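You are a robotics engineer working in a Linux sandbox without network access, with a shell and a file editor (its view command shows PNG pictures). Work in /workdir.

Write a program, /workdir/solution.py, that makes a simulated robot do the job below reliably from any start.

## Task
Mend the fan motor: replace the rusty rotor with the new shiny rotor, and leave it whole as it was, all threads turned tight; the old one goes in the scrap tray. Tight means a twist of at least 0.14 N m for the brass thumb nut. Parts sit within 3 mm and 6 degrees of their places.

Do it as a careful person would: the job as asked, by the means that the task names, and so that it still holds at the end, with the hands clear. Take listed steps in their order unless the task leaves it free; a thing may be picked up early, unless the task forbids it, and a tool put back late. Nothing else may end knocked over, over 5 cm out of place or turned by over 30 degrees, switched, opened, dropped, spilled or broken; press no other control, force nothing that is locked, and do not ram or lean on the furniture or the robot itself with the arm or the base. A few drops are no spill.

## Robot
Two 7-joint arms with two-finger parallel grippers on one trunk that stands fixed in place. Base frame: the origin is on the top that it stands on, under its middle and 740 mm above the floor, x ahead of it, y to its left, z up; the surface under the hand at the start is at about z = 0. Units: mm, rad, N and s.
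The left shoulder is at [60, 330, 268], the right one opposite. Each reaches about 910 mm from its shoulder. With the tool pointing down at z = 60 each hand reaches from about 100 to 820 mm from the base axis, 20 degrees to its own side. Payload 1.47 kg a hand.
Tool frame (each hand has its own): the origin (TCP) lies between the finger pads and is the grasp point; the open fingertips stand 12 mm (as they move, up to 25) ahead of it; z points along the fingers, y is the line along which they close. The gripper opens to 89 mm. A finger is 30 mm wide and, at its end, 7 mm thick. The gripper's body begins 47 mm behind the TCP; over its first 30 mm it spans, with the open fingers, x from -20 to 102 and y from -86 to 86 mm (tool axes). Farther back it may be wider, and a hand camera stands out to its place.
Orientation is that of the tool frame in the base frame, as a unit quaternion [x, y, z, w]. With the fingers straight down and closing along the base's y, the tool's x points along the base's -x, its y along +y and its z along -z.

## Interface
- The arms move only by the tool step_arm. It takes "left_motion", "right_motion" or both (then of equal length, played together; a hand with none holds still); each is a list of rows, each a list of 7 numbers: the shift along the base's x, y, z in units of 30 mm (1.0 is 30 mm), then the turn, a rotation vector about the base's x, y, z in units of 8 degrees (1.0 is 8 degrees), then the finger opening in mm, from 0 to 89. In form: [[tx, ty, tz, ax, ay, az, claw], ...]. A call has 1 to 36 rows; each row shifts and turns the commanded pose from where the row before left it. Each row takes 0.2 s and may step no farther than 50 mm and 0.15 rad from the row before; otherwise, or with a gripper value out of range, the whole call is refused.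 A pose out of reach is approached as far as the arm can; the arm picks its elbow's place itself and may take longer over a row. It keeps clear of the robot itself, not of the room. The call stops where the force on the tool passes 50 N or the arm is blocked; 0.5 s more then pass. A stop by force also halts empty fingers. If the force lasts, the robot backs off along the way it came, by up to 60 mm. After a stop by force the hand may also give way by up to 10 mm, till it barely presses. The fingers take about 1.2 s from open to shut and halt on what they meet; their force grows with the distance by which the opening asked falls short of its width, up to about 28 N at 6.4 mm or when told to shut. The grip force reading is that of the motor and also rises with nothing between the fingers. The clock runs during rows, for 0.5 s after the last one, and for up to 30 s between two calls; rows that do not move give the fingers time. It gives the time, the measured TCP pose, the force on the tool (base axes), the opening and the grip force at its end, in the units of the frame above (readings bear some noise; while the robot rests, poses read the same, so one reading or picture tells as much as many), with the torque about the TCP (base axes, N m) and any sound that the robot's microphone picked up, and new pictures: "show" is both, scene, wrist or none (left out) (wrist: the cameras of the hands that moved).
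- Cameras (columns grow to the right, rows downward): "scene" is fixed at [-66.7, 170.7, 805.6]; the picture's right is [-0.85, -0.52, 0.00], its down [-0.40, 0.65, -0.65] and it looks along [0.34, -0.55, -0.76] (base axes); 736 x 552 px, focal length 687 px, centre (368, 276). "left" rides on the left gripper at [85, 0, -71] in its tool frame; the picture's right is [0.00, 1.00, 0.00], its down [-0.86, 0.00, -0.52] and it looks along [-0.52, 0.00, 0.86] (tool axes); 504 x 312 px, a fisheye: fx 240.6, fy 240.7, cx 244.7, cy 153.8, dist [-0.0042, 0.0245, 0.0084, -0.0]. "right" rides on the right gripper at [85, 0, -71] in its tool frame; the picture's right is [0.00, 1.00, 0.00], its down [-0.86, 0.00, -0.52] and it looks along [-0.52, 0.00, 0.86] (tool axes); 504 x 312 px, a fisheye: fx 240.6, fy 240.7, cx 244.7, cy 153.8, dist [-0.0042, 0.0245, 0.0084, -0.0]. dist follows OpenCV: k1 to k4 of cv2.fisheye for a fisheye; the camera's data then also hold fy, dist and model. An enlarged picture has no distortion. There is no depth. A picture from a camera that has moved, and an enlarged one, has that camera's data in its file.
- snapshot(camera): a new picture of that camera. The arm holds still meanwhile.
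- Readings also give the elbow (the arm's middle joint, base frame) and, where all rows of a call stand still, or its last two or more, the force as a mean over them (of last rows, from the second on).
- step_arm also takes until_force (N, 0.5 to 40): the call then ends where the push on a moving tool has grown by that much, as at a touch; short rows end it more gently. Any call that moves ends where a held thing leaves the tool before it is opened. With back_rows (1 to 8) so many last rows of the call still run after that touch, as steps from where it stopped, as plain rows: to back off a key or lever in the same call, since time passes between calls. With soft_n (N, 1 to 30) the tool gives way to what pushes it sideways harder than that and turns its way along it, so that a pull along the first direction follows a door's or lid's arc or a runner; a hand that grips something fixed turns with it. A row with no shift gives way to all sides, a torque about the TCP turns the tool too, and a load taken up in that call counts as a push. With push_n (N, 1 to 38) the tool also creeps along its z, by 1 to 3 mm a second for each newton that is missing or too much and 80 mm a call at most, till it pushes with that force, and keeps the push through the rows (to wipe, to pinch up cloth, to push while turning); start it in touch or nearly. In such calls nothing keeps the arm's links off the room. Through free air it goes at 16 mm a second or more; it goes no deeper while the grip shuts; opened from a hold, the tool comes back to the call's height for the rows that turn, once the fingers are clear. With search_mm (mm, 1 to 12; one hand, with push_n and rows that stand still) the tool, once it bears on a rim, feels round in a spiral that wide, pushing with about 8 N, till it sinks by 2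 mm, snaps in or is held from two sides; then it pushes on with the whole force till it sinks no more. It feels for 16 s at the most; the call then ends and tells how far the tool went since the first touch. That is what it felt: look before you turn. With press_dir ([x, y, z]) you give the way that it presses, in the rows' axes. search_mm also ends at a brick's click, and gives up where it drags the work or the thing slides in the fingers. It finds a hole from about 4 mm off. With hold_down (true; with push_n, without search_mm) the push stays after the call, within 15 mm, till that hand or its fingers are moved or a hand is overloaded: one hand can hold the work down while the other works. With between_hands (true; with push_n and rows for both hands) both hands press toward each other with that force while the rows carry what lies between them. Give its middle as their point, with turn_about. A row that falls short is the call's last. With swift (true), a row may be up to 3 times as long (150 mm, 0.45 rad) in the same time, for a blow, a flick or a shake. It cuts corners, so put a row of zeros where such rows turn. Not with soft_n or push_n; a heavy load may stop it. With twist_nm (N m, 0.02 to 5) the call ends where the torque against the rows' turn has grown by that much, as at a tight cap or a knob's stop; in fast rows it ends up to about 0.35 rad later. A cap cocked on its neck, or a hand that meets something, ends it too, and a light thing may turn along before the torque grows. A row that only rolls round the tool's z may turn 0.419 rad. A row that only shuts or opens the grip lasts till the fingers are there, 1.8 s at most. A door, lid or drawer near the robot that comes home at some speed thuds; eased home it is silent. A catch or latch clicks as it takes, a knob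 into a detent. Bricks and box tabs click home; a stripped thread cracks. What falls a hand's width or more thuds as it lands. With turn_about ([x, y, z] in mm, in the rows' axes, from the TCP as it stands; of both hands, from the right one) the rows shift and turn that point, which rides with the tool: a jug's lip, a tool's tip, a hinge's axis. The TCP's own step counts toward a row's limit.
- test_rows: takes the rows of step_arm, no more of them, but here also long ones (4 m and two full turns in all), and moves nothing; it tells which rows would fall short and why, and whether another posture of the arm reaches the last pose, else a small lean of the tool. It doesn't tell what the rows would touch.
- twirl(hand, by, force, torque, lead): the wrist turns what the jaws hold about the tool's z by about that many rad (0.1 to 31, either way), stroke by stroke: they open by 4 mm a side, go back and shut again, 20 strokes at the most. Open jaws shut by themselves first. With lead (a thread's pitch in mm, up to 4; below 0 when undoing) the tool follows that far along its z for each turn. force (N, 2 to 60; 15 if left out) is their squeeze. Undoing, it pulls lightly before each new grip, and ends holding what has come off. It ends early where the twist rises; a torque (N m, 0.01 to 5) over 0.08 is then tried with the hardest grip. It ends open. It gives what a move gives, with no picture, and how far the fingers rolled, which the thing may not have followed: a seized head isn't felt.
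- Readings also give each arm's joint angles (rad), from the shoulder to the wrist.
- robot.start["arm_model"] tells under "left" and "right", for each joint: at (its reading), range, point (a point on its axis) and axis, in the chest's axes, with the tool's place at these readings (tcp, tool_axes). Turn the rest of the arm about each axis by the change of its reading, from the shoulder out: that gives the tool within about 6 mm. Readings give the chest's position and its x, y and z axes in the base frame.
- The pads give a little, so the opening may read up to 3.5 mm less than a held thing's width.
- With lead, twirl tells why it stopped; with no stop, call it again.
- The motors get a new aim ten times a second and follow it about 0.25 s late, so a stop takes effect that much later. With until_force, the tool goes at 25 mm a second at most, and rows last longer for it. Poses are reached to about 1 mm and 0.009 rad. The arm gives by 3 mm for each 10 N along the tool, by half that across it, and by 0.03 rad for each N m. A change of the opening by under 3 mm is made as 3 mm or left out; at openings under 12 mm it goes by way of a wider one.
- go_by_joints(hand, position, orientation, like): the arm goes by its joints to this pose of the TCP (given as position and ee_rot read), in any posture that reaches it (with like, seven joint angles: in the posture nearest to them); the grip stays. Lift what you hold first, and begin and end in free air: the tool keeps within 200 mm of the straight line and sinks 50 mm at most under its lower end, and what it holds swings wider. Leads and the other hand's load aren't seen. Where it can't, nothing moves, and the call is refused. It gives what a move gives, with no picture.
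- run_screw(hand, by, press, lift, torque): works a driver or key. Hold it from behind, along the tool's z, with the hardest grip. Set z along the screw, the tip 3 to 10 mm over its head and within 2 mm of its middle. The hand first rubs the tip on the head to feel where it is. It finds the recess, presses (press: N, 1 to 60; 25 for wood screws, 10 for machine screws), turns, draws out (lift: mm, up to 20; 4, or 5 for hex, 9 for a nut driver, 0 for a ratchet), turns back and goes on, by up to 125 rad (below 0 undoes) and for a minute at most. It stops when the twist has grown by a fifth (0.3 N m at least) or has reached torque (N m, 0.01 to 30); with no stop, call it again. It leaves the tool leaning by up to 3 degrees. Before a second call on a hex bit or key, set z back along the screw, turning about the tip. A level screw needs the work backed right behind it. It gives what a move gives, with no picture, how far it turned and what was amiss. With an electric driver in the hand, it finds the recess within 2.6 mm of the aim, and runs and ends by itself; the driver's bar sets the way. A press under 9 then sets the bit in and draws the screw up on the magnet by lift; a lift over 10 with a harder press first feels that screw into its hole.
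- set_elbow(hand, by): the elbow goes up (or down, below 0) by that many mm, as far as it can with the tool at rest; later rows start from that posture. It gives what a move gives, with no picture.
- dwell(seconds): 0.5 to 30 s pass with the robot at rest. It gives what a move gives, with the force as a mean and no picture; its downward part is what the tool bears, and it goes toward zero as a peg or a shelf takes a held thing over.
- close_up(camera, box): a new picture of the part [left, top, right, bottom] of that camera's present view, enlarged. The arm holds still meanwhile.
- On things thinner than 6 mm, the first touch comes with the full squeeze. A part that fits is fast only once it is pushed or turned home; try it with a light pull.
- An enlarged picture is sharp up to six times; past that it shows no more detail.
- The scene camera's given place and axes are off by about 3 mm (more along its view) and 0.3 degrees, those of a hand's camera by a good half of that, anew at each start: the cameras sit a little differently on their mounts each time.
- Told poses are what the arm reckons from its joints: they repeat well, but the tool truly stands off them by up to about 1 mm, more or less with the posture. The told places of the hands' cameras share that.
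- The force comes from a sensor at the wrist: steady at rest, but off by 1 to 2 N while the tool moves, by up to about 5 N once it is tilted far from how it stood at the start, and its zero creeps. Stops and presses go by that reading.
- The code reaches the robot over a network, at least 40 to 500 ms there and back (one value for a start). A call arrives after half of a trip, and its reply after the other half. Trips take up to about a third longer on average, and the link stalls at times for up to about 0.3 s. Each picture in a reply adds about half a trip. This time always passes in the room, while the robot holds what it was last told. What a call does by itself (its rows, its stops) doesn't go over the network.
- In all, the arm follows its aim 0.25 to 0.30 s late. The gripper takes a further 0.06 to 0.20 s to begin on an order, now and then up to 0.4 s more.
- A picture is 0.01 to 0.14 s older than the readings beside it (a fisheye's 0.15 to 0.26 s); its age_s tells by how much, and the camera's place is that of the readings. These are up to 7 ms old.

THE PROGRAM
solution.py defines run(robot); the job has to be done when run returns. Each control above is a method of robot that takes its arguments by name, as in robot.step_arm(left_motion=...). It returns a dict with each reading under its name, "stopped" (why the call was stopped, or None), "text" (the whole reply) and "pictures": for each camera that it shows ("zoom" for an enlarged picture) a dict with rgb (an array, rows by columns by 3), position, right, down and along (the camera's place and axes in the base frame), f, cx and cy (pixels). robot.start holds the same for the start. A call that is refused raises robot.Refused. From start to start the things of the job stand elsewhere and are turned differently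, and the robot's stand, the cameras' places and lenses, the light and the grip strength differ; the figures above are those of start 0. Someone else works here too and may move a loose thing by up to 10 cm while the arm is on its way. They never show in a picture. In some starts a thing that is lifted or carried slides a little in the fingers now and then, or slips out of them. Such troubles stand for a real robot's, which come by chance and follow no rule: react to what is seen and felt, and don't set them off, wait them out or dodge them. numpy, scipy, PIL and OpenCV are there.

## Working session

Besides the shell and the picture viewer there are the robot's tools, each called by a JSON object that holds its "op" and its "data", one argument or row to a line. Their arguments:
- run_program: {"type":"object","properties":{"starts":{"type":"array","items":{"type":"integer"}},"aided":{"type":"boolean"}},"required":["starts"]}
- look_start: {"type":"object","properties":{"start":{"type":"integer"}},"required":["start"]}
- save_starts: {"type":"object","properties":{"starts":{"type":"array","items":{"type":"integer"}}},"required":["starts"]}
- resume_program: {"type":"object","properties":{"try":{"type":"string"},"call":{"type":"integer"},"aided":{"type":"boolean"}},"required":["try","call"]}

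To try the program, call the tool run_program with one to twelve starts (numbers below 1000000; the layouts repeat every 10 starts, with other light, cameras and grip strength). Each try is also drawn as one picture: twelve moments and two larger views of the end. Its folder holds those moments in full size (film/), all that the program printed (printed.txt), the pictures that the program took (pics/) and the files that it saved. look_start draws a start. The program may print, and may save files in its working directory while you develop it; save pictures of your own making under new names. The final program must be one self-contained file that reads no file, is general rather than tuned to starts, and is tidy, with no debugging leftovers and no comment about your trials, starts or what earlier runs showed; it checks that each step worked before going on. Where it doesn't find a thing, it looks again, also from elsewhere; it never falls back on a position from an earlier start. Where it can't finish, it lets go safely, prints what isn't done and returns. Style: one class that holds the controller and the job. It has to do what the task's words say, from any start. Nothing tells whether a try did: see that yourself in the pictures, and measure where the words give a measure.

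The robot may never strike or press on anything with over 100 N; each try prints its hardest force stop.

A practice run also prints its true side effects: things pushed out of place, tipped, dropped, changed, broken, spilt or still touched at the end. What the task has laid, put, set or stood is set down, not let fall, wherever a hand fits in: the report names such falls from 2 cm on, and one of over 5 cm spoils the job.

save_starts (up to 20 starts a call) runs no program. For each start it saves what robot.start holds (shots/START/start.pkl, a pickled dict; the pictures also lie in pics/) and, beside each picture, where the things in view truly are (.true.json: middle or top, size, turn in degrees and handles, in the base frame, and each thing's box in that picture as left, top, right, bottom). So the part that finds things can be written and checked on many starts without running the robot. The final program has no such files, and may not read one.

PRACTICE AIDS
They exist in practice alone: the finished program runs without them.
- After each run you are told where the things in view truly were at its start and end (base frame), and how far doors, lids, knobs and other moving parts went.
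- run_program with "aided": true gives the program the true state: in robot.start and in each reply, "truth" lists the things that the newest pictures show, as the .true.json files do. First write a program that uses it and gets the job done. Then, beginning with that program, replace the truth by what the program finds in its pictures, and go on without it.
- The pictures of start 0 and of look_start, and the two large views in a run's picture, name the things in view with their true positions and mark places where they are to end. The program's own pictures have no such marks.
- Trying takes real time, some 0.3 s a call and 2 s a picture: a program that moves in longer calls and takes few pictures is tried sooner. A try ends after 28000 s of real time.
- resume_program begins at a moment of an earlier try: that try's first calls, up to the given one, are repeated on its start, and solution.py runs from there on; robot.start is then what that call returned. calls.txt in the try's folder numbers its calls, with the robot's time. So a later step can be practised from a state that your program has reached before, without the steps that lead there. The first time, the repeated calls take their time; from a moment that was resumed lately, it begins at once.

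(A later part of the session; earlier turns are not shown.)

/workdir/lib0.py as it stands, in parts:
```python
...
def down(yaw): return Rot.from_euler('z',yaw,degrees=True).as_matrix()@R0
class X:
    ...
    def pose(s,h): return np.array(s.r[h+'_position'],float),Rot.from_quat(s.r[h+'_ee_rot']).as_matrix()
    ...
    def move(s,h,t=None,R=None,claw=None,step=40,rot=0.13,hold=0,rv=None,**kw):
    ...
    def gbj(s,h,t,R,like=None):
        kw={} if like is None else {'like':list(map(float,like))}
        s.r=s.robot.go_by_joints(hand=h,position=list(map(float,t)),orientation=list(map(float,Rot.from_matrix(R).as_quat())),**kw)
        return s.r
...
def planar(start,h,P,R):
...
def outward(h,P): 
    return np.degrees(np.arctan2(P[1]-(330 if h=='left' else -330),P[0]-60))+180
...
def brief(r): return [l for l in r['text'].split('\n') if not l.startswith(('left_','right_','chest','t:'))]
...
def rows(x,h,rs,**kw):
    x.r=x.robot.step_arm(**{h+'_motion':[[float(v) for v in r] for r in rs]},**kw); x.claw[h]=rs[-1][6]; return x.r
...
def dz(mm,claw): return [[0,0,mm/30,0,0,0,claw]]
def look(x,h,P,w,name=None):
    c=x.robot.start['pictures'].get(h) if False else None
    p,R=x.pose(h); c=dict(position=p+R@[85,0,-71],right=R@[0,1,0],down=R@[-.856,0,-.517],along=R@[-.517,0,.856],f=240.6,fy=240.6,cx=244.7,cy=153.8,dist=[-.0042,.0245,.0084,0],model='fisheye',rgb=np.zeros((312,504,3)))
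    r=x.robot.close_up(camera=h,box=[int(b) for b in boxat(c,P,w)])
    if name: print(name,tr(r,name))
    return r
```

{"op": "resume_program", "data": {
  "try": "009_start7",
  "call": 10,
  "aided": true
}}

```text
start 7: the program ran to its end; ended at 197 s after 144 calls; force stops 0; side effects: fm nut is still touched; picture: runs/010_start7/film.png
truly, at the start (base frame, mm): fan motor body middle [205.0, -322.0, 63.0], turned -78.0 degrees; shiny rotor middle [229.0, -110.0, 75.0], turned -87.0 degrees; motor end cover middle [205.0, -322.0, 111.0], turned -78.0 degrees; brass thumb nut middle [194.0, -275.0, 122.0], turned -78.0 degrees; brass thumb nut middle [215.0, -368.0, 122.0], turned -78.0 degrees; rusty rotor middle [205.0, -322.0, 103.0], turned -78.0 degrees; scrap tray top [202.0, -551.0, 4.0], turned -66.0 degrees; blue work t-shirt middle [473.0, 119.0, 43.0], its own corners (two of the hem, then the upper outer ends) [[592.0, 53.0, 2.0], [479.0, 121.0, 1.0], [501.0, 250.0, 1.0], [484.0, 7.0, 1.0]], the middle of its top edge [355.0, 150.0, 4.0], 14% lying open; fan motor leaflet middle [470.0, -298.0, 133.0], turned -73.0 degrees; motor parts rest middle [171.0, -57.0, 15.0], turned -87.0 degrees; scrap tray middle [202.0, -551.0, 16.0], turned -66.0 degrees
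truly, at the end (base frame, mm): fan motor body middle [205.0, -322.0, 63.0], turned -78.0 degrees; shiny rotor middle [229.0, -110.0, 75.0], turned -87.0 degrees; motor end cover middle [205.0, -322.0, 111.0], turned -78.0 degrees; brass thumb nut middle [194.0, -275.0, 123.0], turned -63.0 degrees; brass thumb nut middle [215.0, -368.0, 122.0], turned -77.0 degrees; rusty rotor middle [205.0, -322.0, 103.0], turned -78.0 degrees; scrap tray top [202.0, -551.0, 4.0], turned -66.0 degrees; motor parts rest middle [171.0, -57.0, 15.0], turned -87.0 degrees; fan motor leaflet middle [470.0, -298.0, 133.0], turned -73.0 degrees; brown return box inner wall middle [101.0, -294.0, -148.0], turned to -0.0 degrees (shut 90.0, open 0.0); scrap tray middle [202.0, -551.0, 16.0], turned -66.0 degrees; fan control board middle [193.0, -293.0, -240.0], turned -89.0 degrees
truly, parts that move: brown return box inner wall turns from 90 (shut) to 0 (open) degrees: -0 at the start, -0 to -0 on the way, -0 at the end
undone yaw -117.3 T 0.017 sd 0.005 21.1 [-40.0] [-78.0]
["right joints allow a turn about the tool's z of: [2.793, -2.094]"] yaw -137.3 T 0.011 sd 0.042 21.1 [-61.0] [-78.0]
["right joints allow a turn about the tool's z of: [2.618, -2.269]"] yaw -147.6 T 0.051 sd 0.067 21.1 [-71.0] [-78.0]
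["right joints allow a turn about the tool's z of: [2.618, -2.443]"] yaw -152.3 T 0.018 sd 0.065 21.1 [-76.0] [-78.0]
["right joints allow a turn about the tool's z of: [2.443, -2.443]"] yaw -157.2 T 0.071 sd 0.076 21.1 [-81.0] [-78.0]
["right joints allow a turn about the tool's z of: [2.443, -2.618]"] yaw -162.3 T 0.106 sd 0.069 21.8 [-85.0] [-78.0]
["right joints allow a turn about the tool's z of: [2.269, -2.618]"] yaw -167.3 T 0.107 sd 0.070 21.8 [-88.0] [-78.0]
["right joints allow a turn about the tool's z of: [2.269, -2.793]"] yaw -172.2 T 0.096 sd 0.086 21.8 [-90.0] [-78.0]
["right joints allow a turn about the tool's z of: [2.094, -2.793]"] yaw -177.3 T 0.049 sd 0.084 22.1 [-90.0] [-78.0]
["right joints allow a turn about the tool's z of: [1.92, -2.967]"] yaw 172.5 T -0.040 sd 0.073 21.8 [-90.0] [-78.0]
["right joints allow a turn about the tool's z of: [1.745, -3.142]"] yaw 162.8 T 0.076 sd 0.061 21.8 [-90.0] [-78.0]
["right joints allow a turn about the tool's z of: [1.396, -3.491]"] yaw 142.4 T -0.042 sd 0.029 21.8 [-90.0] [-78.0]
["right joints allow a turn about the tool's z of: [0.873, -4.189]"] yaw 102.7 T 0.027 sd 0.090 21.1 [-91.0] [-78.0]
regrip yaw 102.8 T 0.075 sd 0.084 21.1 [-91.0] [-78.0]
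['fingers rolled: 1.501', 'strokes: 2']
twirled yaw 106.7 T -0.025 sd 0.055 21.8 [-92.0] [-78.0]
None
undo yaw 136.6 T -0.030 sd 0.010 21.8 [-63.0] [-78.0]
```

```bash
cd /workdir; R=$(ls -d runs/* | tail -1); head -8 $R/printed.txt | cut -c1-200
```

```text
undone yaw -117.3 T 0.017 sd 0.005 21.1 [-40.0] [-78.0]
["right joints allow a turn about the tool's z of: [2.793, -2.094]"] yaw -137.3 T 0.011 sd 0.042 21.1 [-61.0] [-78.0]
["right joints allow a turn about the tool's z of: [2.618, -2.269]"] yaw -147.6 T 0.051 sd 0.067 21.1 [-71.0] [-78.0]
["right joints allow a turn about the tool's z of: [2.618, -2.443]"] yaw -152.3 T 0.018 sd 0.065 21.1 [-76.0] [-78.0]
["right joints allow a turn about the tool's z of: [2.443, -2.443]"] yaw -157.2 T 0.071 sd 0.076 21.1 [-81.0] [-78.0]
["right joints allow a turn about the tool's z of: [2.443, -2.618]"] yaw -162.3 T 0.106 sd 0.069 21.8 [-85.0] [-78.0]
["right joints allow a turn about the tool's z of: [2.269, -2.618]"] yaw -167.3 T 0.107 sd 0.070 21.8 [-88.0] [-78.0]
["right joints allow a turn about the tool's z of: [2.269, -2.793]"] yaw -172.2 T 0.096 sd 0.086 21.8 [-90.0] [-78.0]
```

```bash
cd /workdir
cat lib0.py > solution.py; cat >> solution.py <<'EOF'
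def run(robot):
    x=X(robot); Z=np.array([0,0,1.]); data=[]
    def keep(tag,h,r,k):
        data.append(dict(tag=tag,hand=h,pic=r['pictures'][k],truth=r.get('truth'),pose=x.pose(h),opening=x.r[h+'_opening']))
    def quiet(h,P,R):
        q,e=planar(robot.start,h,np.array(P,float),R)
        try: x.gbj(h,P,R,q)
        except robot.Refused as ex: print('REFUSED',h,np.array(P),str(ex)[:150]); return False
        b=brief(x.r)
        if b or x.r['stopped']: print(h,P,b,x.r['stopped'])
        return True
    quiet('left',[360,330,420],down(180)); quiet('right',[360,-330,420],down(180))
    T={}
    for h in ('left','right'):
        r=robot.snapshot(camera=h); keep('survey',h,r,h)
        for t in r['truth']:
            if 'centre' in t: T[t['name']]=np.array(t['centre'])*[1,1,0]
    M=T['fan motor body']; h='left' if M[1]>0 else 'right'
    if h=='right': quiet('left',[290,560,420],down(225))
    for d,z in ((0,235),(90,235),(-90,235)):
        quiet(h,M+Z*z,down(outward(h,M)+d)); keep('calib',h,look(x,h,M+Z*115,190),'zoom')
    y=outward(h,M); R=down(y)
    quiet(h,M+Z*260,R); keep('plate',h,look(x,h,M+Z*40,250),'zoom')
    quiet(h,M+Z*260-R[:,0]*40,R) if np.hypot(M[0]-60,abs(M[1])-330)>200 else None
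    keep('plate2',h,look(x,h,M+Z*40,250),'zoom')
    for nm,z,w in (('motor parts rest',260,300),('scrap tray',260,300),('shiny rotor',240,200)):
        P=T[nm]; 
        if quiet(h,P+Z*z,down(outward(h,P))):
            keep(nm,h,look(x,h,P+Z*20,w),'zoom'); keep(nm+' full',h,robot.snapshot(camera=h),h)
    P=T['shiny rotor']+Z*175; R=down(outward(h,P)); x.move(h,P,R); e=[x.pose(h)[0]-P]
    for i in range(2): rows(x,h,dz(0,89)); e.append(x.pose(h)[0]-P)
    for i in range(3): x.move(h,P,R); e.append(x.pose(h)[0]-P)
    print(np.array(e).round(1).tolist())
    keep('shiny low',h,look(x,h,T['shiny rotor']+Z*90,180),'zoom')
    pickle.dump(data,open('tour.pkl','wb'))
EOF
```

```text
(no output)
```

{"op": "run_program", "data": {
  "starts": [20,21,22,23,24,25,26,27,28,9,13,19],
  "aided": true
}}

```text
start 20: the program crashed; ended at 20 s after 14 calls; force stops 1, the hardest at 64 N; side effects: none; picture: runs/011_start20/film.png
truly, at the start (base frame, mm): fan motor body middle [207.0, -288.0, 63.0], turned -92.0 degrees; shiny rotor middle [272.0, -86.0, 75.0], turned -88.0 degrees; motor end cover middle [207.0, -288.0, 111.0], turned -92.0 degrees; brass thumb nut middle [209.0, -241.0, 122.0], turned -92.0 degrees; brass thumb nut middle [206.0, -336.0, 122.0], turned -92.0 degrees; rusty rotor middle [207.0, -288.0, 103.0], turned -92.0 degrees; scrap tray top [231.0, -563.0, 4.0], turned -109.0 degrees; scrap tray middle [231.0, -563.0, 16.0], turned -109.0 degrees; motor parts rest middle [215.0, -34.0, 15.0], turned -88.0 degrees; fan motor leaflet middle [473.0, -287.0, 133.0], turned -84.0 degrees; blue work t-shirt middle [464.0, 145.0, 43.0], its own corners (two of the hem, then the upper outer ends) [[587.0, 86.0, 2.0],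 [471.0, 148.0, 1.0], [486.0, 278.0, 1.0], [481.0, 35.0, 1.0]], the middle of its top edge [345.0, 170.0, 4.0], 14% lying open
truly, at the end (base frame, mm): fan motor body middle [207.0, -288.0, 63.0], turned -92.0 degrees; shiny rotor middle [272.0, -86.0, 75.0], turned -88.0 degrees; motor end cover middle [207.0, -288.0, 111.0], turned -92.0 degrees; brass thumb nut middle [209.0, -241.0, 122.0], turned -92.0 degrees; brass thumb nut middle [206.0, -336.0, 122.0], turned -92.0 degrees; rusty rotor middle [207.0, -288.0, 103.0], turned -92.0 degrees; scrap tray top [231.0, -563.0, 4.0], turned -109.0 degrees; fan motor leaflet middle [473.0, -287.0, 133.0], turned -84.0 degrees; motor parts rest middle [215.0, -34.0, 15.0], turned -88.0 degrees; scrap tray middle [231.0, -563.0, 16.0], turned -109.0 degrees
left [290, 560, 420] ['stops so far: 1, the hardest at 64 N', 'stopped (left hand): the force on the tool passed its limit at 64 N (the readings are from after the stop); the commanded pose is now the measured one'] stopped (left hand): the force on the tool passed its limit at 64 N (the readings are from after the stop); the commanded pose is now the measured one
right [ 207. -288.  235.] ['stops so far: 1, the hardest at 64 N'] None
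right [ 207. -288.  235.] ['stops so far: 1, the hardest at 64 N'] None
right [ 207. -288.  235.] ['stops so far: 1, the hardest at 64 N'] None
right [ 207. -288.  260.] ['stops so far: 1, the hardest at 64 N'] None
Traceback (most recent call last):
  File "solution.py", line 108, in run
    P=T[nm];
      ~^^^^
KeyError: 'motor parts rest'

start 21: the program crashed; ended at 25 s after 15 calls; force stops 0; side effects: none; picture: runs/011_start21/film.png
truly, at the start (base frame, mm): fan motor body middle [189.0, -61.0, 63.0], turned -91.0 degrees; shiny rotor middle [203.0, 101.0, 75.0], turned -85.0 degrees; motor end cover middle [189.0, -61.0, 111.0], turned -91.0 degrees; brass thumb nut middle [191.0, -13.0, 122.0], turned -91.0 degrees; brass thumb nut middle [188.0, -109.0, 122.0], turned -91.0 degrees; rusty rotor middle [189.0, -61.0, 103.0], turned -91.0 degrees; scrap tray top [250.0, -376.0, 4.0], turned -84.0 degrees; fan motor leaflet middle [422.0, -18.0, 133.0], turned -80.0 degrees; scrap tray middle [250.0, -376.0, 16.0], turned -84.0 degrees
truly, at the end (base frame, mm): fan motor body middle [189.0, -61.0, 63.0], turned -91.0 degrees; shiny rotor middle [203.0, 101.0, 75.0], turned -85.0 degrees; motor end cover middle [189.0, -61.0, 111.0], turned -91.0 degrees; brass thumb nut middle [191.0, -13.0, 122.0], turned -91.0 degrees; brass thumb nut middle [188.0, -109.0, 122.0], turned -91.0 degrees; rusty rotor middle [189.0, -61.0, 103.0], turned -91.0 degrees; scrap tray top [250.0, -376.0, 4.0], turned -84.0 degrees; fan motor leaflet middle [422.0, -18.0, 133.0], turned -80.0 degrees; motor parts rest middle [143.0, 151.0, 15.0], turned -85.0 degrees; scrap tray middle [250.0, -376.0, 16.0], turned -84.0 degrees
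Traceback (most recent call last):
  File "solution.py", line 108, in run
    P=T[nm];
      ~^^^^
KeyError: 'motor parts rest'

start 22: the program crashed; ended at 24 s after 15 calls; force stops 1, the hardest at 69 N; side effects: none; picture: runs/011_start22/film.png
truly, at the start (base frame, mm): fan motor body middle [261.0, -282.0, 63.0], turned -86.0 degrees; shiny rotor middle [268.0, -54.0, 75.0], turned -76.0 degrees; motor end cover middle [261.0, -282.0, 111.0], turned -86.0 degrees; brass thumb nut middle [258.0, -234.0, 122.0], turned -86.0 degrees; brass thumb nut middle [265.0, -329.0, 122.0], turned -86.0 degrees; rusty rotor middle [261.0, -282.0, 103.0], turned -86.0 degrees; scrap tray top [269.0, -518.0, 4.0], turned -81.0 degrees; scrap tray middle [269.0, -518.0, 16.0], turned -81.0 degrees; fan motor leaflet middle [465.0, -230.0, 133.0], turned -82.0 degrees; motor parts rest middle [201.0, -15.0, 15.0], turned -76.0 degrees; blue work t-shirt middle [457.0, 137.0, 43.0], its own corners (two of the hem, then the upper outer ends) [[582.0, 82.0, 2.0], [463.0, 140.0, 1.0], [474.0, 271.0, 1.0], [478.0, 27.0, 1.0]], the middle of its top edge [338.0, 157.0, 4.0], 14% lying open
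truly, at the end (base frame, mm): fan motor body middle [261.0, -282.0, 63.0], turned -86.0 degrees; shiny rotor middle [268.0, -54.0, 75.0], turned -76.0 degrees; motor end cover middle [261.0, -282.0, 111.0], turned -86.0 degrees; brass thumb nut middle [258.0, -234.0, 122.0], turned -86.0 degrees; brass thumb nut middle [265.0, -329.0, 122.0], turned -86.0 degrees; rusty rotor middle [261.0, -282.0, 103.0], turned -86.0 degrees; scrap tray top [269.0, -518.0, 4.0], turned -81.0 degrees; fan motor leaflet middle [465.0, -230.0, 133.0], turned -82.0 degrees; scrap tray middle [269.0, -518.0, 16.0], turned -81.0 degrees; motor parts rest middle [201.0, -15.0, 15.0], turned -76.0 degrees
left [290, 560, 420] ['stops so far: 1, the hardest at 69 N', 'stopped (left hand): the force on the tool passed its limit at 69 N (the readings are from after the stop); the commanded pose is now the measured one'] stopped (left hand): the force on the tool passed its limit at 69 N (the readings are from after the stop); the commanded pose is now the measured one
right [ 261. -282.  235.] ['stops so far: 1, the hardest at 69 N'] None
right [ 261. -282.  235.] ['stops so far: 1, the hardest at 69 N'] None
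right [ 261. -282.  235.] ['stops so far: 1, the hardest at 69 N'] None
right [ 261. -282.  260.] ['stops so far: 1, the hardest at 69 N'] None
right [ 222.09 -291.29  260.  ] ['stops so far: 1, the hardest at 69 N'] None
Traceback (most recent call last):
  File "solution.py", line 108, in run
    P=T[nm];
      ~^^^^
KeyError: 'motor parts rest'

start 23: the program crashed; ended at 27 s after 15 calls; force stops 0; side effects: none; picture: runs/011_start23/film.png
truly, at the start (base frame, mm): fan motor body middle [185.0, -146.0, 63.0], turned -70.0 degrees; shiny rotor middle [251.0, 100.0, 75.0], turned -87.0 degrees; motor end cover middle [185.0, -146.0, 111.0], turned -70.0 degrees; brass thumb nut middle [168.0, -101.0, 122.0], turned -70.0 degrees; brass thumb nut middle [201.0, -191.0, 122.0], turned -70.0 degrees; rusty rotor middle [185.0, -146.0, 103.0], turned -70.0 degrees; scrap tray top [192.0, -399.0, 4.0], turned -89.0 degrees; fan motor leaflet middle [430.0, -140.0, 133.0], turned -96.0 degrees; scrap tray middle [192.0, -399.0, 16.0], turned -89.0 degrees; motor parts rest middle [192.0, 152.0, 15.0], turned -87.0 degrees
truly, at the end (base frame, mm): fan motor body middle [185.0, -146.0, 63.0], turned -70.0 degrees; shiny rotor middle [251.0, 100.0, 75.0], turned -87.0 degrees; motor end cover middle [185.0, -146.0, 111.0], turned -70.0 degrees; brass thumb nut middle [168.0, -101.0, 122.0], turned -70.0 degrees; brass thumb nut middle [201.0, -191.0, 122.0], turned -70.0 degrees; rusty rotor middle [185.0, -146.0, 103.0], turned -70.0 degrees; scrap tray top [192.0, -399.0, 4.0], turned -89.0 degrees; fan motor leaflet middle [430.0, -140.0, 133.0], turned -96.0 degrees; scrap tray middle [192.0, -399.0, 16.0], turned -89.0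 degrees; motor parts rest middle [192.0, 152.0, 15.0], turned -87.0 degrees
Traceback (most recent call last):
  File "solution.py", line 108, in run
    P=T[nm];
      ~^^^^
KeyError: 'motor parts rest'

start 24: the program crashed; ended at 24 s after 17 calls; force stops 0; side effects: none; picture: runs/011_start24/film.png
truly, at the start (base frame, mm): fan motor body middle [219.0, 93.0, 63.0], turned -84.0 degrees; shiny rotor middle [286.0, 328.0, 75.0], turned -94.0 degrees; motor end cover middle [219.0, 93.0, 111.0], turned -84.0 degrees; brass thumb nut middle [214.0, 141.0, 122.0], turned -84.0 degrees; brass thumb nut middle [225.0, 45.0, 122.0], turned -84.0 degrees; rusty rotor middle [219.0, 93.0, 103.0], turned -84.0 degrees; scrap tray top [186.0, -169.0, 4.0], turned -93.0 degrees; fan motor leaflet middle [451.0, 85.0, 133.0], turned -94.0 degrees; motor parts rest middle [235.0, 387.0, 15.0], turned -94.0 degrees; blue work t-shirt middle [518.0, 467.0, 43.0], its own corners (two of the hem, then the upper outer ends) [[629.0, 387.0, 2.0], [525.0, 468.0, 1.0], [562.0, 594.0, 1.0], [516.0, 355.0, 1.0]], the middle of its top edge [405.0, 511.0, 4.0], 14% lying open
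truly, at the end (base frame, mm): fan motor body middle [219.0, 93.0, 63.0], turned -84.0 degrees; shiny rotor middle [286.0, 328.0, 75.0], turned -94.0 degrees; motor end cover middle [219.0, 93.0, 111.0], turned -84.0 degrees; brass thumb nut middle [214.0, 141.0, 122.0], turned -84.0 degrees; brass thumb nut middle [225.0, 45.0, 122.0], turned -84.0 degrees; rusty rotor middle [219.0, 93.0, 103.0], turned -84.0 degrees; scrap tray top [186.0, -169.0, 4.0], turned -93.0 degrees; motor parts rest middle [235.0, 387.0, 15.0], turned -94.0 degrees; blue work t-shirt middle [518.0, 467.0, 43.0], its own corners (two of the hem, then the upper outer ends) [[629.0, 387.0, 2.0], [525.0, 468.0, 1.0], [562.0, 594.0, 1.0], [516.0, 355.0, 1.0]], the middle of its top edge [405.0, 511.0, 4.0], 14% lying open; fan motor leaflet middle [451.0, 85.0, 133.0], turned -94.0 degrees
Traceback (most recent call last):
  File "solution.py", line 108, in run
    P=T[nm];
      ~^^^^
KeyError: 'scrap tray'

start 25: the program crashed; ended at 23 s after 14 calls; force stops 1, the hardest at 65 N; side effects: none; picture: runs/011_start25/film.png
truly, at the start (base frame, mm): fan motor body middle [210.0, -261.0, 63.0], turned -92.0 degrees; shiny rotor middle [257.0, -70.0, 75.0], turned -70.0 degrees; motor end cover middle [210.0, -261.0, 111.0], turned -92.0 degrees; brass thumb nut middle [212.0, -213.0, 122.0], turned -92.0 degrees; brass thumb nut middle [209.0, -309.0, 122.0], turned -92.0 degrees; rusty rotor middle [210.0, -261.0, 103.0], turned -92.0 degrees; scrap tray top [253.0, -564.0, 4.0], turned -86.0 degrees; fan motor leaflet middle [485.0, -229.0, 133.0], turned -87.0 degrees; blue work t-shirt middle [443.0, 166.0, 43.0], its own corners (two of the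 hem, then the upper outer ends) [[568.0, 113.0, 2.0], [449.0, 169.0, 1.0], [458.0, 300.0, 1.0], [466.0, 56.0, 1.0]], the middle of its top edge [323.0, 185.0, 4.0], 14% lying open; scrap tray middle [253.0, -564.0, 16.0], turned -86.0 degrees; motor parts rest middle [186.0, -37.0, 15.0], turned -70.0 degrees
truly, at the end (base frame, mm): fan motor body middle [210.0, -261.0, 63.0], turned -92.0 degrees; shiny rotor middle [257.0, -70.0, 75.0], turned -70.0 degrees; motor end cover middle [210.0, -261.0, 111.0], turned -92.0 degrees; brass thumb nut middle [212.0, -213.0, 122.0], turned -92.0 degrees; brass thumb nut middle [209.0, -309.0, 122.0], turned -92.0 degrees; rusty rotor middle [210.0, -261.0, 103.0], turned -92.0 degrees; scrap tray top [253.0, -564.0, 4.0], turned -86.0 degrees; fan motor leaflet middle [485.0, -229.0, 133.0], turned -87.0 degrees; motor parts rest middle [186.0, -37.0, 15.0], turned -70.0 degrees; scrap tray middle [253.0, -564.0, 16.0], turned -86.0 degrees
left [290, 560, 420] ['stops so far: 1, the hardest at 65 N', 'stopped (left hand): the force on the tool passed its limit at 65 N (the readings are from after the stop); the commanded pose is now the measured one'] stopped (left hand): the force on the tool passed its limit at 65 N (the readings are from after the stop); the commanded pose is now the measured one
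right [ 210. -261.  235.] ['stops so far: 1, the hardest at 65 N'] None
right [ 210. -261.  235.] ['stops so far: 1, the hardest at 65 N'] None
right [ 210. -261.  235.] ['stops so far: 1, the hardest at 65 N'] None
right [ 210. -261.  260.] ['stops so far: 1, the hardest at 65 N'] None
Traceback (most recent call last):
  File "solution.py", line 108, in run
    P=T[nm];
      ~^^^^
KeyError: 'motor parts rest'

start 26: the program crashed; ended at 22 s after 15 calls; force stops 1, the hardest at 74 N; side effects: none; picture: runs/011_start26/film.png
truly, at the start (base frame, mm): fan motor body middle [252.0, -264.0, 63.0], turned -78.0 degrees; shiny rotor middle [240.0, -85.0, 75.0], turned -90.0 degrees; motor end cover middle [252.0, -264.0, 111.0], turned -78.0 degrees; brass thumb nut middle [242.0, -217.0, 122.0], turned -78.0 degrees; brass thumb nut middle [261.0, -311.0, 122.0], turned -78.0 degrees; rusty rotor middle [252.0, -264.0, 103.0], turned -78.0 degrees; scrap tray top [281.0, -554.0, 4.0], turned -91.0 degrees; fan motor leaflet middle [456.0, -293.0, 133.0], turned -88.0 degrees; blue work t-shirt middle [462.0, 152.0, 43.0], its own corners (two of the hem, then the upper outer ends) [[586.0, 96.0, 2.0], [468.0, 155.0, 1.0], [480.0, 285.0, 1.0], [482.0, 42.0, 1.0]], the middle of its top edge [343.0, 174.0, 4.0], 14% lying open; motor parts rest middle [185.0, -30.0, 15.0], turned -90.0 degrees; scrap tray middle [281.0, -554.0, 16.0], turned -91.0 degrees
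truly, at the end (base frame, mm): fan motor body middle [252.0, -264.0, 63.0], turned -78.0 degrees; shiny rotor middle [240.0, -85.0, 75.0], turned -90.0 degrees; motor end cover middle [252.0, -264.0, 111.0], turned -78.0 degrees; brass thumb nut middle [242.0, -217.0, 122.0], turned -78.0 degrees; brass thumb nut middle [261.0, -311.0, 122.0], turned -78.0 degrees; rusty rotor middle [252.0, -264.0, 103.0], turned -78.0 degrees; scrap tray top [281.0, -554.0, 4.0], turned -91.0 degrees; fan motor leaflet middle [456.0, -293.0, 133.0], turned -88.0 degrees; motor parts rest middle [185.0, -30.0, 15.0], turned -90.0 degrees; scrap tray middle [281.0, -554.0, 16.0], turned -91.0 degrees
left [290, 560, 420] ['stops so far: 1, the hardest at 74 N', 'stopped (left hand): the force on the tool passed its limit at 74 N (the readings are from after the stop); the commanded pose is now the measured one'] stopped (left hand): the force on the tool passed its limit at 74 N (the readings are from after the stop); the commanded pose is now the measured one
right [ 252. -264.  235.] ['stops so far: 1, the hardest at 74 N'] None
right [ 252. -264.  235.] ['stops so far: 1, the hardest at 74 N'] None
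right [ 252. -264.  235.] ['stops so far: 1, the hardest at 74 N'] None
right [ 252. -264.  260.] ['stops so far: 1, the hardest at 74 N'] None
right [ 214.17 -277.    260.  ] ['stops so far: 1, the hardest at 74 N'] None
Traceback (most recent call last):
  File "solution.py", line 108, in run
    P=T[nm];
      ~^^^^
KeyError: 'motor parts rest'

start 27: the program crashed; ended at 12 s after 14 calls; force stops 1, the hardest at 65 N; side effects: none; picture: runs/011_start27/film.png
truly, at the start (base frame, mm): fan motor body middle [205.0, -322.0, 63.0], turned -78.0 degrees; shiny rotor middle [229.0, -110.0, 75.0], turned -87.0 degrees; motor end cover middle [205.0, -322.0, 111.0], turned -78.0 degrees; brass thumb nut middle [194.0, -275.0, 122.0], turned -78.0 degrees; brass thumb nut middle [215.0, -368.0, 122.0], turned -78.0 degrees; rusty rotor middle [205.0, -322.0, 103.0], turned -78.0 degrees; scrap tray top [202.0, -551.0, 4.0], turned -66.0 degrees; blue work t-shirt middle [473.0, 119.0, 43.0], its own corners (two of the hem, then the upper outer ends) [[592.0, 53.0, 2.0], [479.0, 121.0, 1.0], [501.0, 250.0, 1.0], [484.0, 7.0, 1.0]], the middle of its top edge [355.0, 150.0, 4.0], 14% lying open; scrap tray middle [202.0, -551.0, 16.0], turned -66.0 degrees; fan motor leaflet middle [470.0, -298.0, 133.0], turned -73.0 degrees
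truly, at the end (base frame, mm): fan motor body middle [205.0, -322.0, 63.0], turned -78.0 degrees; shiny rotor middle [229.0, -110.0, 75.0], turned -87.0 degrees; motor end cover middle [205.0, -322.0, 111.0], turned -78.0 degrees; brass thumb nut middle [194.0, -275.0, 122.0], turned -78.0 degrees; brass thumb nut middle [215.0, -368.0, 122.0], turned -78.0 degrees; rusty rotor middle [205.0, -322.0, 103.0], turned -78.0 degrees; scrap tray top [202.0, -551.0, 4.0], turned -66.0 degrees; fan motor leaflet middle [470.0, -298.0, 133.0], turned -73.0 degrees; scrap tray middle [202.0, -551.0, 16.0], turned -66.0 degrees; motor parts rest middle [171.0, -57.0, 15.0], turned -87.0 degrees
left [290, 560, 420] ['stops so far: 1, the hardest at 65 N', 'stopped (left hand): the force on the tool passed its limit at 65 N (the readings are from after the stop); the commanded pose is now the measured one'] stopped (left hand): the force on the tool passed its limit at 65 N (the readings are from after the stop); the commanded pose is now the measured one
right [ 205. -322.  235.] ['stops so far: 1, the hardest at 65 N'] None
REFUSED right [ 205. -322.  235.] it found no way there; nothing moved
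REFUSED right [ 205. -322.  235.] it found no way there; nothing moved
right [ 205. -322.  260.] ['stops so far: 1, the hardest at 65 N'] None
Traceback (most recent call last):
  File "solution.py", line 108, in run
    P=T[nm];
      ~^^^^
KeyError: 'motor parts rest'

start 28: the program crashed; ended at 22 s after 14 calls; force stops 1, the hardest at 76 N; side effects: none; picture: runs/011_start28/film.png
truly, at the start (base frame, mm): fan motor body middle [232.0, -304.0, 63.0], turned -104.0 degrees; shiny rotor middle [263.0, -70.0, 75.0], turned -77.0 degrees; motor end cover middle [232.0, -304.0, 111.0], turned -104.0 degrees; brass thumb nut middle [243.0, -257.0, 122.0], turned -104.0 degrees; brass thumb nut middle [220.0, -350.0, 122.0], turned -104.0 degrees; rusty rotor middle [232.0, -304.0, 103.0], turned -104.0 degrees; scrap tray top [231.0, -517.0, 4.0], turned -87.0 degrees; blue work t-shirt middle [458.0, 139.0, 43.0], its own corners (two of the hem, then the upper outer ends) [[583.0, 84.0, 2.0], [464.0, 141.0, 1.0], [475.0, 272.0, 1.0], [480.0, 29.0, 1.0]], the middle of its top edge [338.0, 158.0, 4.0], 14% lying open; scrap tray middle [231.0, -517.0, 16.0], turned -87.0 degrees; fan motor leaflet middle [470.0, -291.0, 133.0], turned -81.0 degrees; motor parts rest middle [197.0, -28.0, 15.0], turned -77.0 degrees
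truly, at the end (base frame, mm): fan motor body middle [232.0, -304.0, 63.0], turned -104.0 degrees; shiny rotor middle [263.0, -70.0, 75.0], turned -77.0 degrees; motor end cover middle [232.0, -304.0, 111.0], turned -104.0 degrees; brass thumb nut middle [243.0, -257.0, 122.0], turned -104.0 degrees; brass thumb nut middle [220.0, -350.0, 122.0], turned -104.0 degrees; rusty rotor middle [232.0, -304.0, 103.0], turned -104.0 degrees; scrap tray top [231.0, -517.0, 4.0], turned -87.0 degrees; fan motor leaflet middle [470.0, -291.0, 133.0], turned -81.0 degrees; scrap tray middle [231.0, -517.0, 16.0], turned -87.0 degrees; motor parts rest middle [197.0, -28.0, 15.0], turned -77.0 degrees
left [290, 560, 420] ['stops so far: 1, the hardest at 76 N', 'stopped (left hand): the force on the tool passed its limit at 76 N (the readings are from after the stop); the commanded pose is now the measured one'] stopped (left hand): the force on the tool passed its limit at 76 N (the readings are from after the stop); the commanded pose is now the measured one
right [ 232. -304.  235.] ['stops so far: 1, the hardest at 76 N'] None
right [ 232. -304.  235.] ['stops so far: 1, the hardest at 76 N'] None
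right [ 232. -304.  235.] ['stops so far: 1, the hardest at 76 N'] None
right [ 232. -304.  260.] ['stops so far: 1, the hardest at 76 N'] None
Traceback (most recent call last):
  File "solution.py", line 108, in run
    P=T[nm];
      ~^^^^
KeyError: 'motor parts rest'

start 9: the program crashed; ended at 23 s after 17 calls; force stops 0; side effects: none; picture: runs/011_start9/film.png
truly, at the start (base frame, mm): fan motor body middle [226.0, 43.0, 63.0], turned -112.0 degrees; shiny rotor middle [277.0, 247.0, 75.0], turned -92.0 degrees; motor end cover middle [226.0, 43.0, 111.0], turned -112.0 degrees; brass thumb nut middle [245.0, 88.0, 122.0], turned -112.0 degrees; brass thumb nut middle [208.0, -1.0, 122.0], turned -112.0 degrees; rusty rotor middle [226.0, 43.0, 103.0], turned -112.0 degrees; scrap tray top [169.0, -186.0, 4.0], turned -90.0 degrees; fan motor leaflet middle [459.0, 43.0, 133.0], turned -99.0 degrees; motor parts rest middle [224.0, 305.0, 15.0], turned -92.0 degrees
truly, at the end (base frame, mm): fan motor body middle [226.0, 43.0, 63.0], turned -112.0 degrees; shiny rotor middle [277.0, 247.0, 75.0], turned -92.0 degrees; motor end cover middle [226.0, 43.0, 111.0], turned -112.0 degrees; brass thumb nut middle [245.0, 88.0, 122.0], turned -112.0 degrees; brass thumb nut middle [208.0, -1.0, 122.0], turned -112.0 degrees; rusty rotor middle [226.0, 43.0, 103.0], turned -112.0 degrees; scrap tray top [169.0, -186.0, 4.0], turned -90.0 degrees; motor parts rest middle [224.0, 305.0, 15.0], turned -92.0 degrees; blue work t-shirt middle [516.0, 434.0, 43.0], its own corners (two of the hem, then the upper outer ends) [[626.0, 354.0, 2.0], [522.0, 435.0, 1.0], [560.0, 561.0, 1.0], [513.0, 322.0, 1.0]], the middle of its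 top edge [403.0, 479.0, 4.0], 14% lying open; fan motor leaflet middle [459.0, 43.0, 133.0], turned -99.0 degrees
right [360, -330, 420] ['the right forearm leant on something, up to 39 N', 'stops so far: 1', 'stopped (right hand): the arm was blocked; the commanded pose is now the measured one'] stopped (right hand): the arm was blocked; the commanded pose is now the measured one
left [226.  43. 235.] ['the right forearm leant on something, up to 20 N', 'stops so far: 1'] None
left [226.  43. 235.] ['the right forearm leant on something, up to 19 N', 'stops so far: 1'] None
left [226.  43. 235.] ['the right forearm leant on something, up to 13 N', 'stops so far: 1'] None
left [226.  43. 260.] ['the right forearm leant on something, up to 18 N', 'stops so far: 1'] None
left [205.97  77.63 260.  ] ['the right forearm leant on something, up to 23 N', 'stops so far: 1'] None
left [224. 305. 260.] ['the right forearm leant on something, up to 16 N', 'stops so far: 1'] None
Traceback (most recent call last):
  File "solution.py", line 108, in run
    P=T[nm];
      ~^^^^
KeyError: 'scrap tray'

start 13: the program crashed; ended at 22 s after 15 calls; force stops 0; side effects: none; picture: runs/011_start13/film.png
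truly, at the start (base frame, mm): fan motor body middle [185.0, -146.0, 63.0], turned -70.0 degrees; shiny rotor middle [251.0, 100.0, 75.0], turned -87.0 degrees; motor end cover middle [185.0, -146.0, 111.0], turned -70.0 degrees; brass thumb nut middle [168.0, -101.0, 122.0], turned -70.0 degrees; brass thumb nut middle [201.0, -191.0, 122.0], turned -70.0 degrees; rusty rotor middle [185.0, -146.0, 103.0], turned -70.0 degrees; scrap tray top [192.0, -399.0, 4.0], turned -89.0 degrees; fan motor leaflet middle [430.0, -140.0, 133.0], turned -96.0 degrees; scrap tray middle [192.0, -399.0, 16.0], turned -89.0 degrees; motor parts rest middle [192.0, 152.0, 15.0], turned -87.0 degrees; blue work t-shirt middle [481.0, 287.0, 43.0], its own corners (two of the hem, then the upper outer ends) [[596.0, 214.0, 2.0], [487.0, 289.0, 1.0], [518.0, 417.0, 1.0], [485.0, 175.0, 1.0]], the middle of its top edge [366.0, 325.0, 4.0], 14% lying open
truly, at the end (base frame, mm): fan motor body middle [185.0, -146.0, 63.0], turned -70.0 degrees; shiny rotor middle [251.0, 100.0, 75.0], turned -87.0 degrees; motor end cover middle [185.0, -146.0, 111.0], turned -70.0 degrees; brass thumb nut middle [168.0, -101.0, 122.0], turned -70.0 degrees; brass thumb nut middle [201.0, -191.0, 122.0], turned -70.0 degrees; rusty rotor middle [185.0, -146.0, 103.0], turned -70.0 degrees; scrap tray top [192.0, -399.0, 4.0], turned -89.0 degrees; fan motor leaflet middle [430.0, -140.0, 133.0], turned -96.0 degrees; scrap tray middle [192.0, -399.0, 16.0], turned -89.0 degrees; motor parts rest middle [192.0, 152.0, 15.0], turned -87.0 degrees
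Traceback (most recent call last):
  File "solution.py", line 108, in run
    P=T[nm];
      ~^^^^
KeyError: 'motor parts rest'

start 19: the program crashed; ended at 26 s after 17 calls; force stops 0; side effects: none; picture: runs/011_start19/film.png
truly, at the start (base frame, mm): fan motor body middle [226.0, 43.0, 63.0], turned -112.0 degrees; shiny rotor middle [277.0, 247.0, 75.0], turned -92.0 degrees; motor end cover middle [226.0, 43.0, 111.0], turned -112.0 degrees; brass thumb nut middle [245.0, 88.0, 122.0], turned -112.0 degrees; brass thumb nut middle [208.0, -1.0, 122.0], turned -112.0 degrees; rusty rotor middle [226.0, 43.0, 103.0], turned -112.0 degrees; scrap tray top [169.0, -186.0, 4.0], turned -90.0 degrees; fan motor leaflet middle [459.0, 43.0, 133.0], turned -99.0 degrees; blue work t-shirt middle [516.0, 434.0, 43.0], its own corners (two of the hem, then the upper outer ends) [[626.0, 354.0, 2.0], [522.0, 435.0, 1.0], [560.0, 561.0, 1.0], [513.0, 322.0, 1.0]], the middle of its top edge [403.0, 479.0, 4.0], 14% lying open; motor parts rest middle [224.0, 305.0, 15.0], turned -92.0 degrees; scrap tray middle [169.0, -186.0, 16.0], turned -90.0 degrees
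truly, at the end (base frame, mm): fan motor body middle [226.0, 43.0, 63.0], turned -112.0 degrees; shiny rotor middle [277.0, 247.0, 75.0], turned -92.0 degrees; motor end cover middle [226.0, 43.0, 111.0], turned -112.0 degrees; brass thumb nut middle [245.0, 88.0, 122.0], turned -112.0 degrees; brass thumb nut middle [208.0, -1.0, 122.0], turned -112.0 degrees; rusty rotor middle [226.0, 43.0, 103.0], turned -112.0 degrees; scrap tray top [169.0, -186.0, 4.0], turned -90.0 degrees; motor parts rest middle [224.0, 305.0, 15.0], turned -92.0 degrees; blue work t-shirt middle [516.0, 434.0, 43.0], its own corners (two of the hem, then the upper outer ends) [[626.0, 354.0, 2.0], [522.0, 435.0, 1.0], [560.0, 561.0, 1.0], [513.0, 322.0, 1.0]], the middle of its top edge [403.0, 479.0, 4.0], 14% lying open; fan motor leaflet middle [459.0, 43.0, 133.0], turned -99.0 degrees
Traceback (most recent call last):
  File "solution.py", line 108, in run
    P=T[nm];
      ~^^^^
KeyError: 'scrap tray'
```

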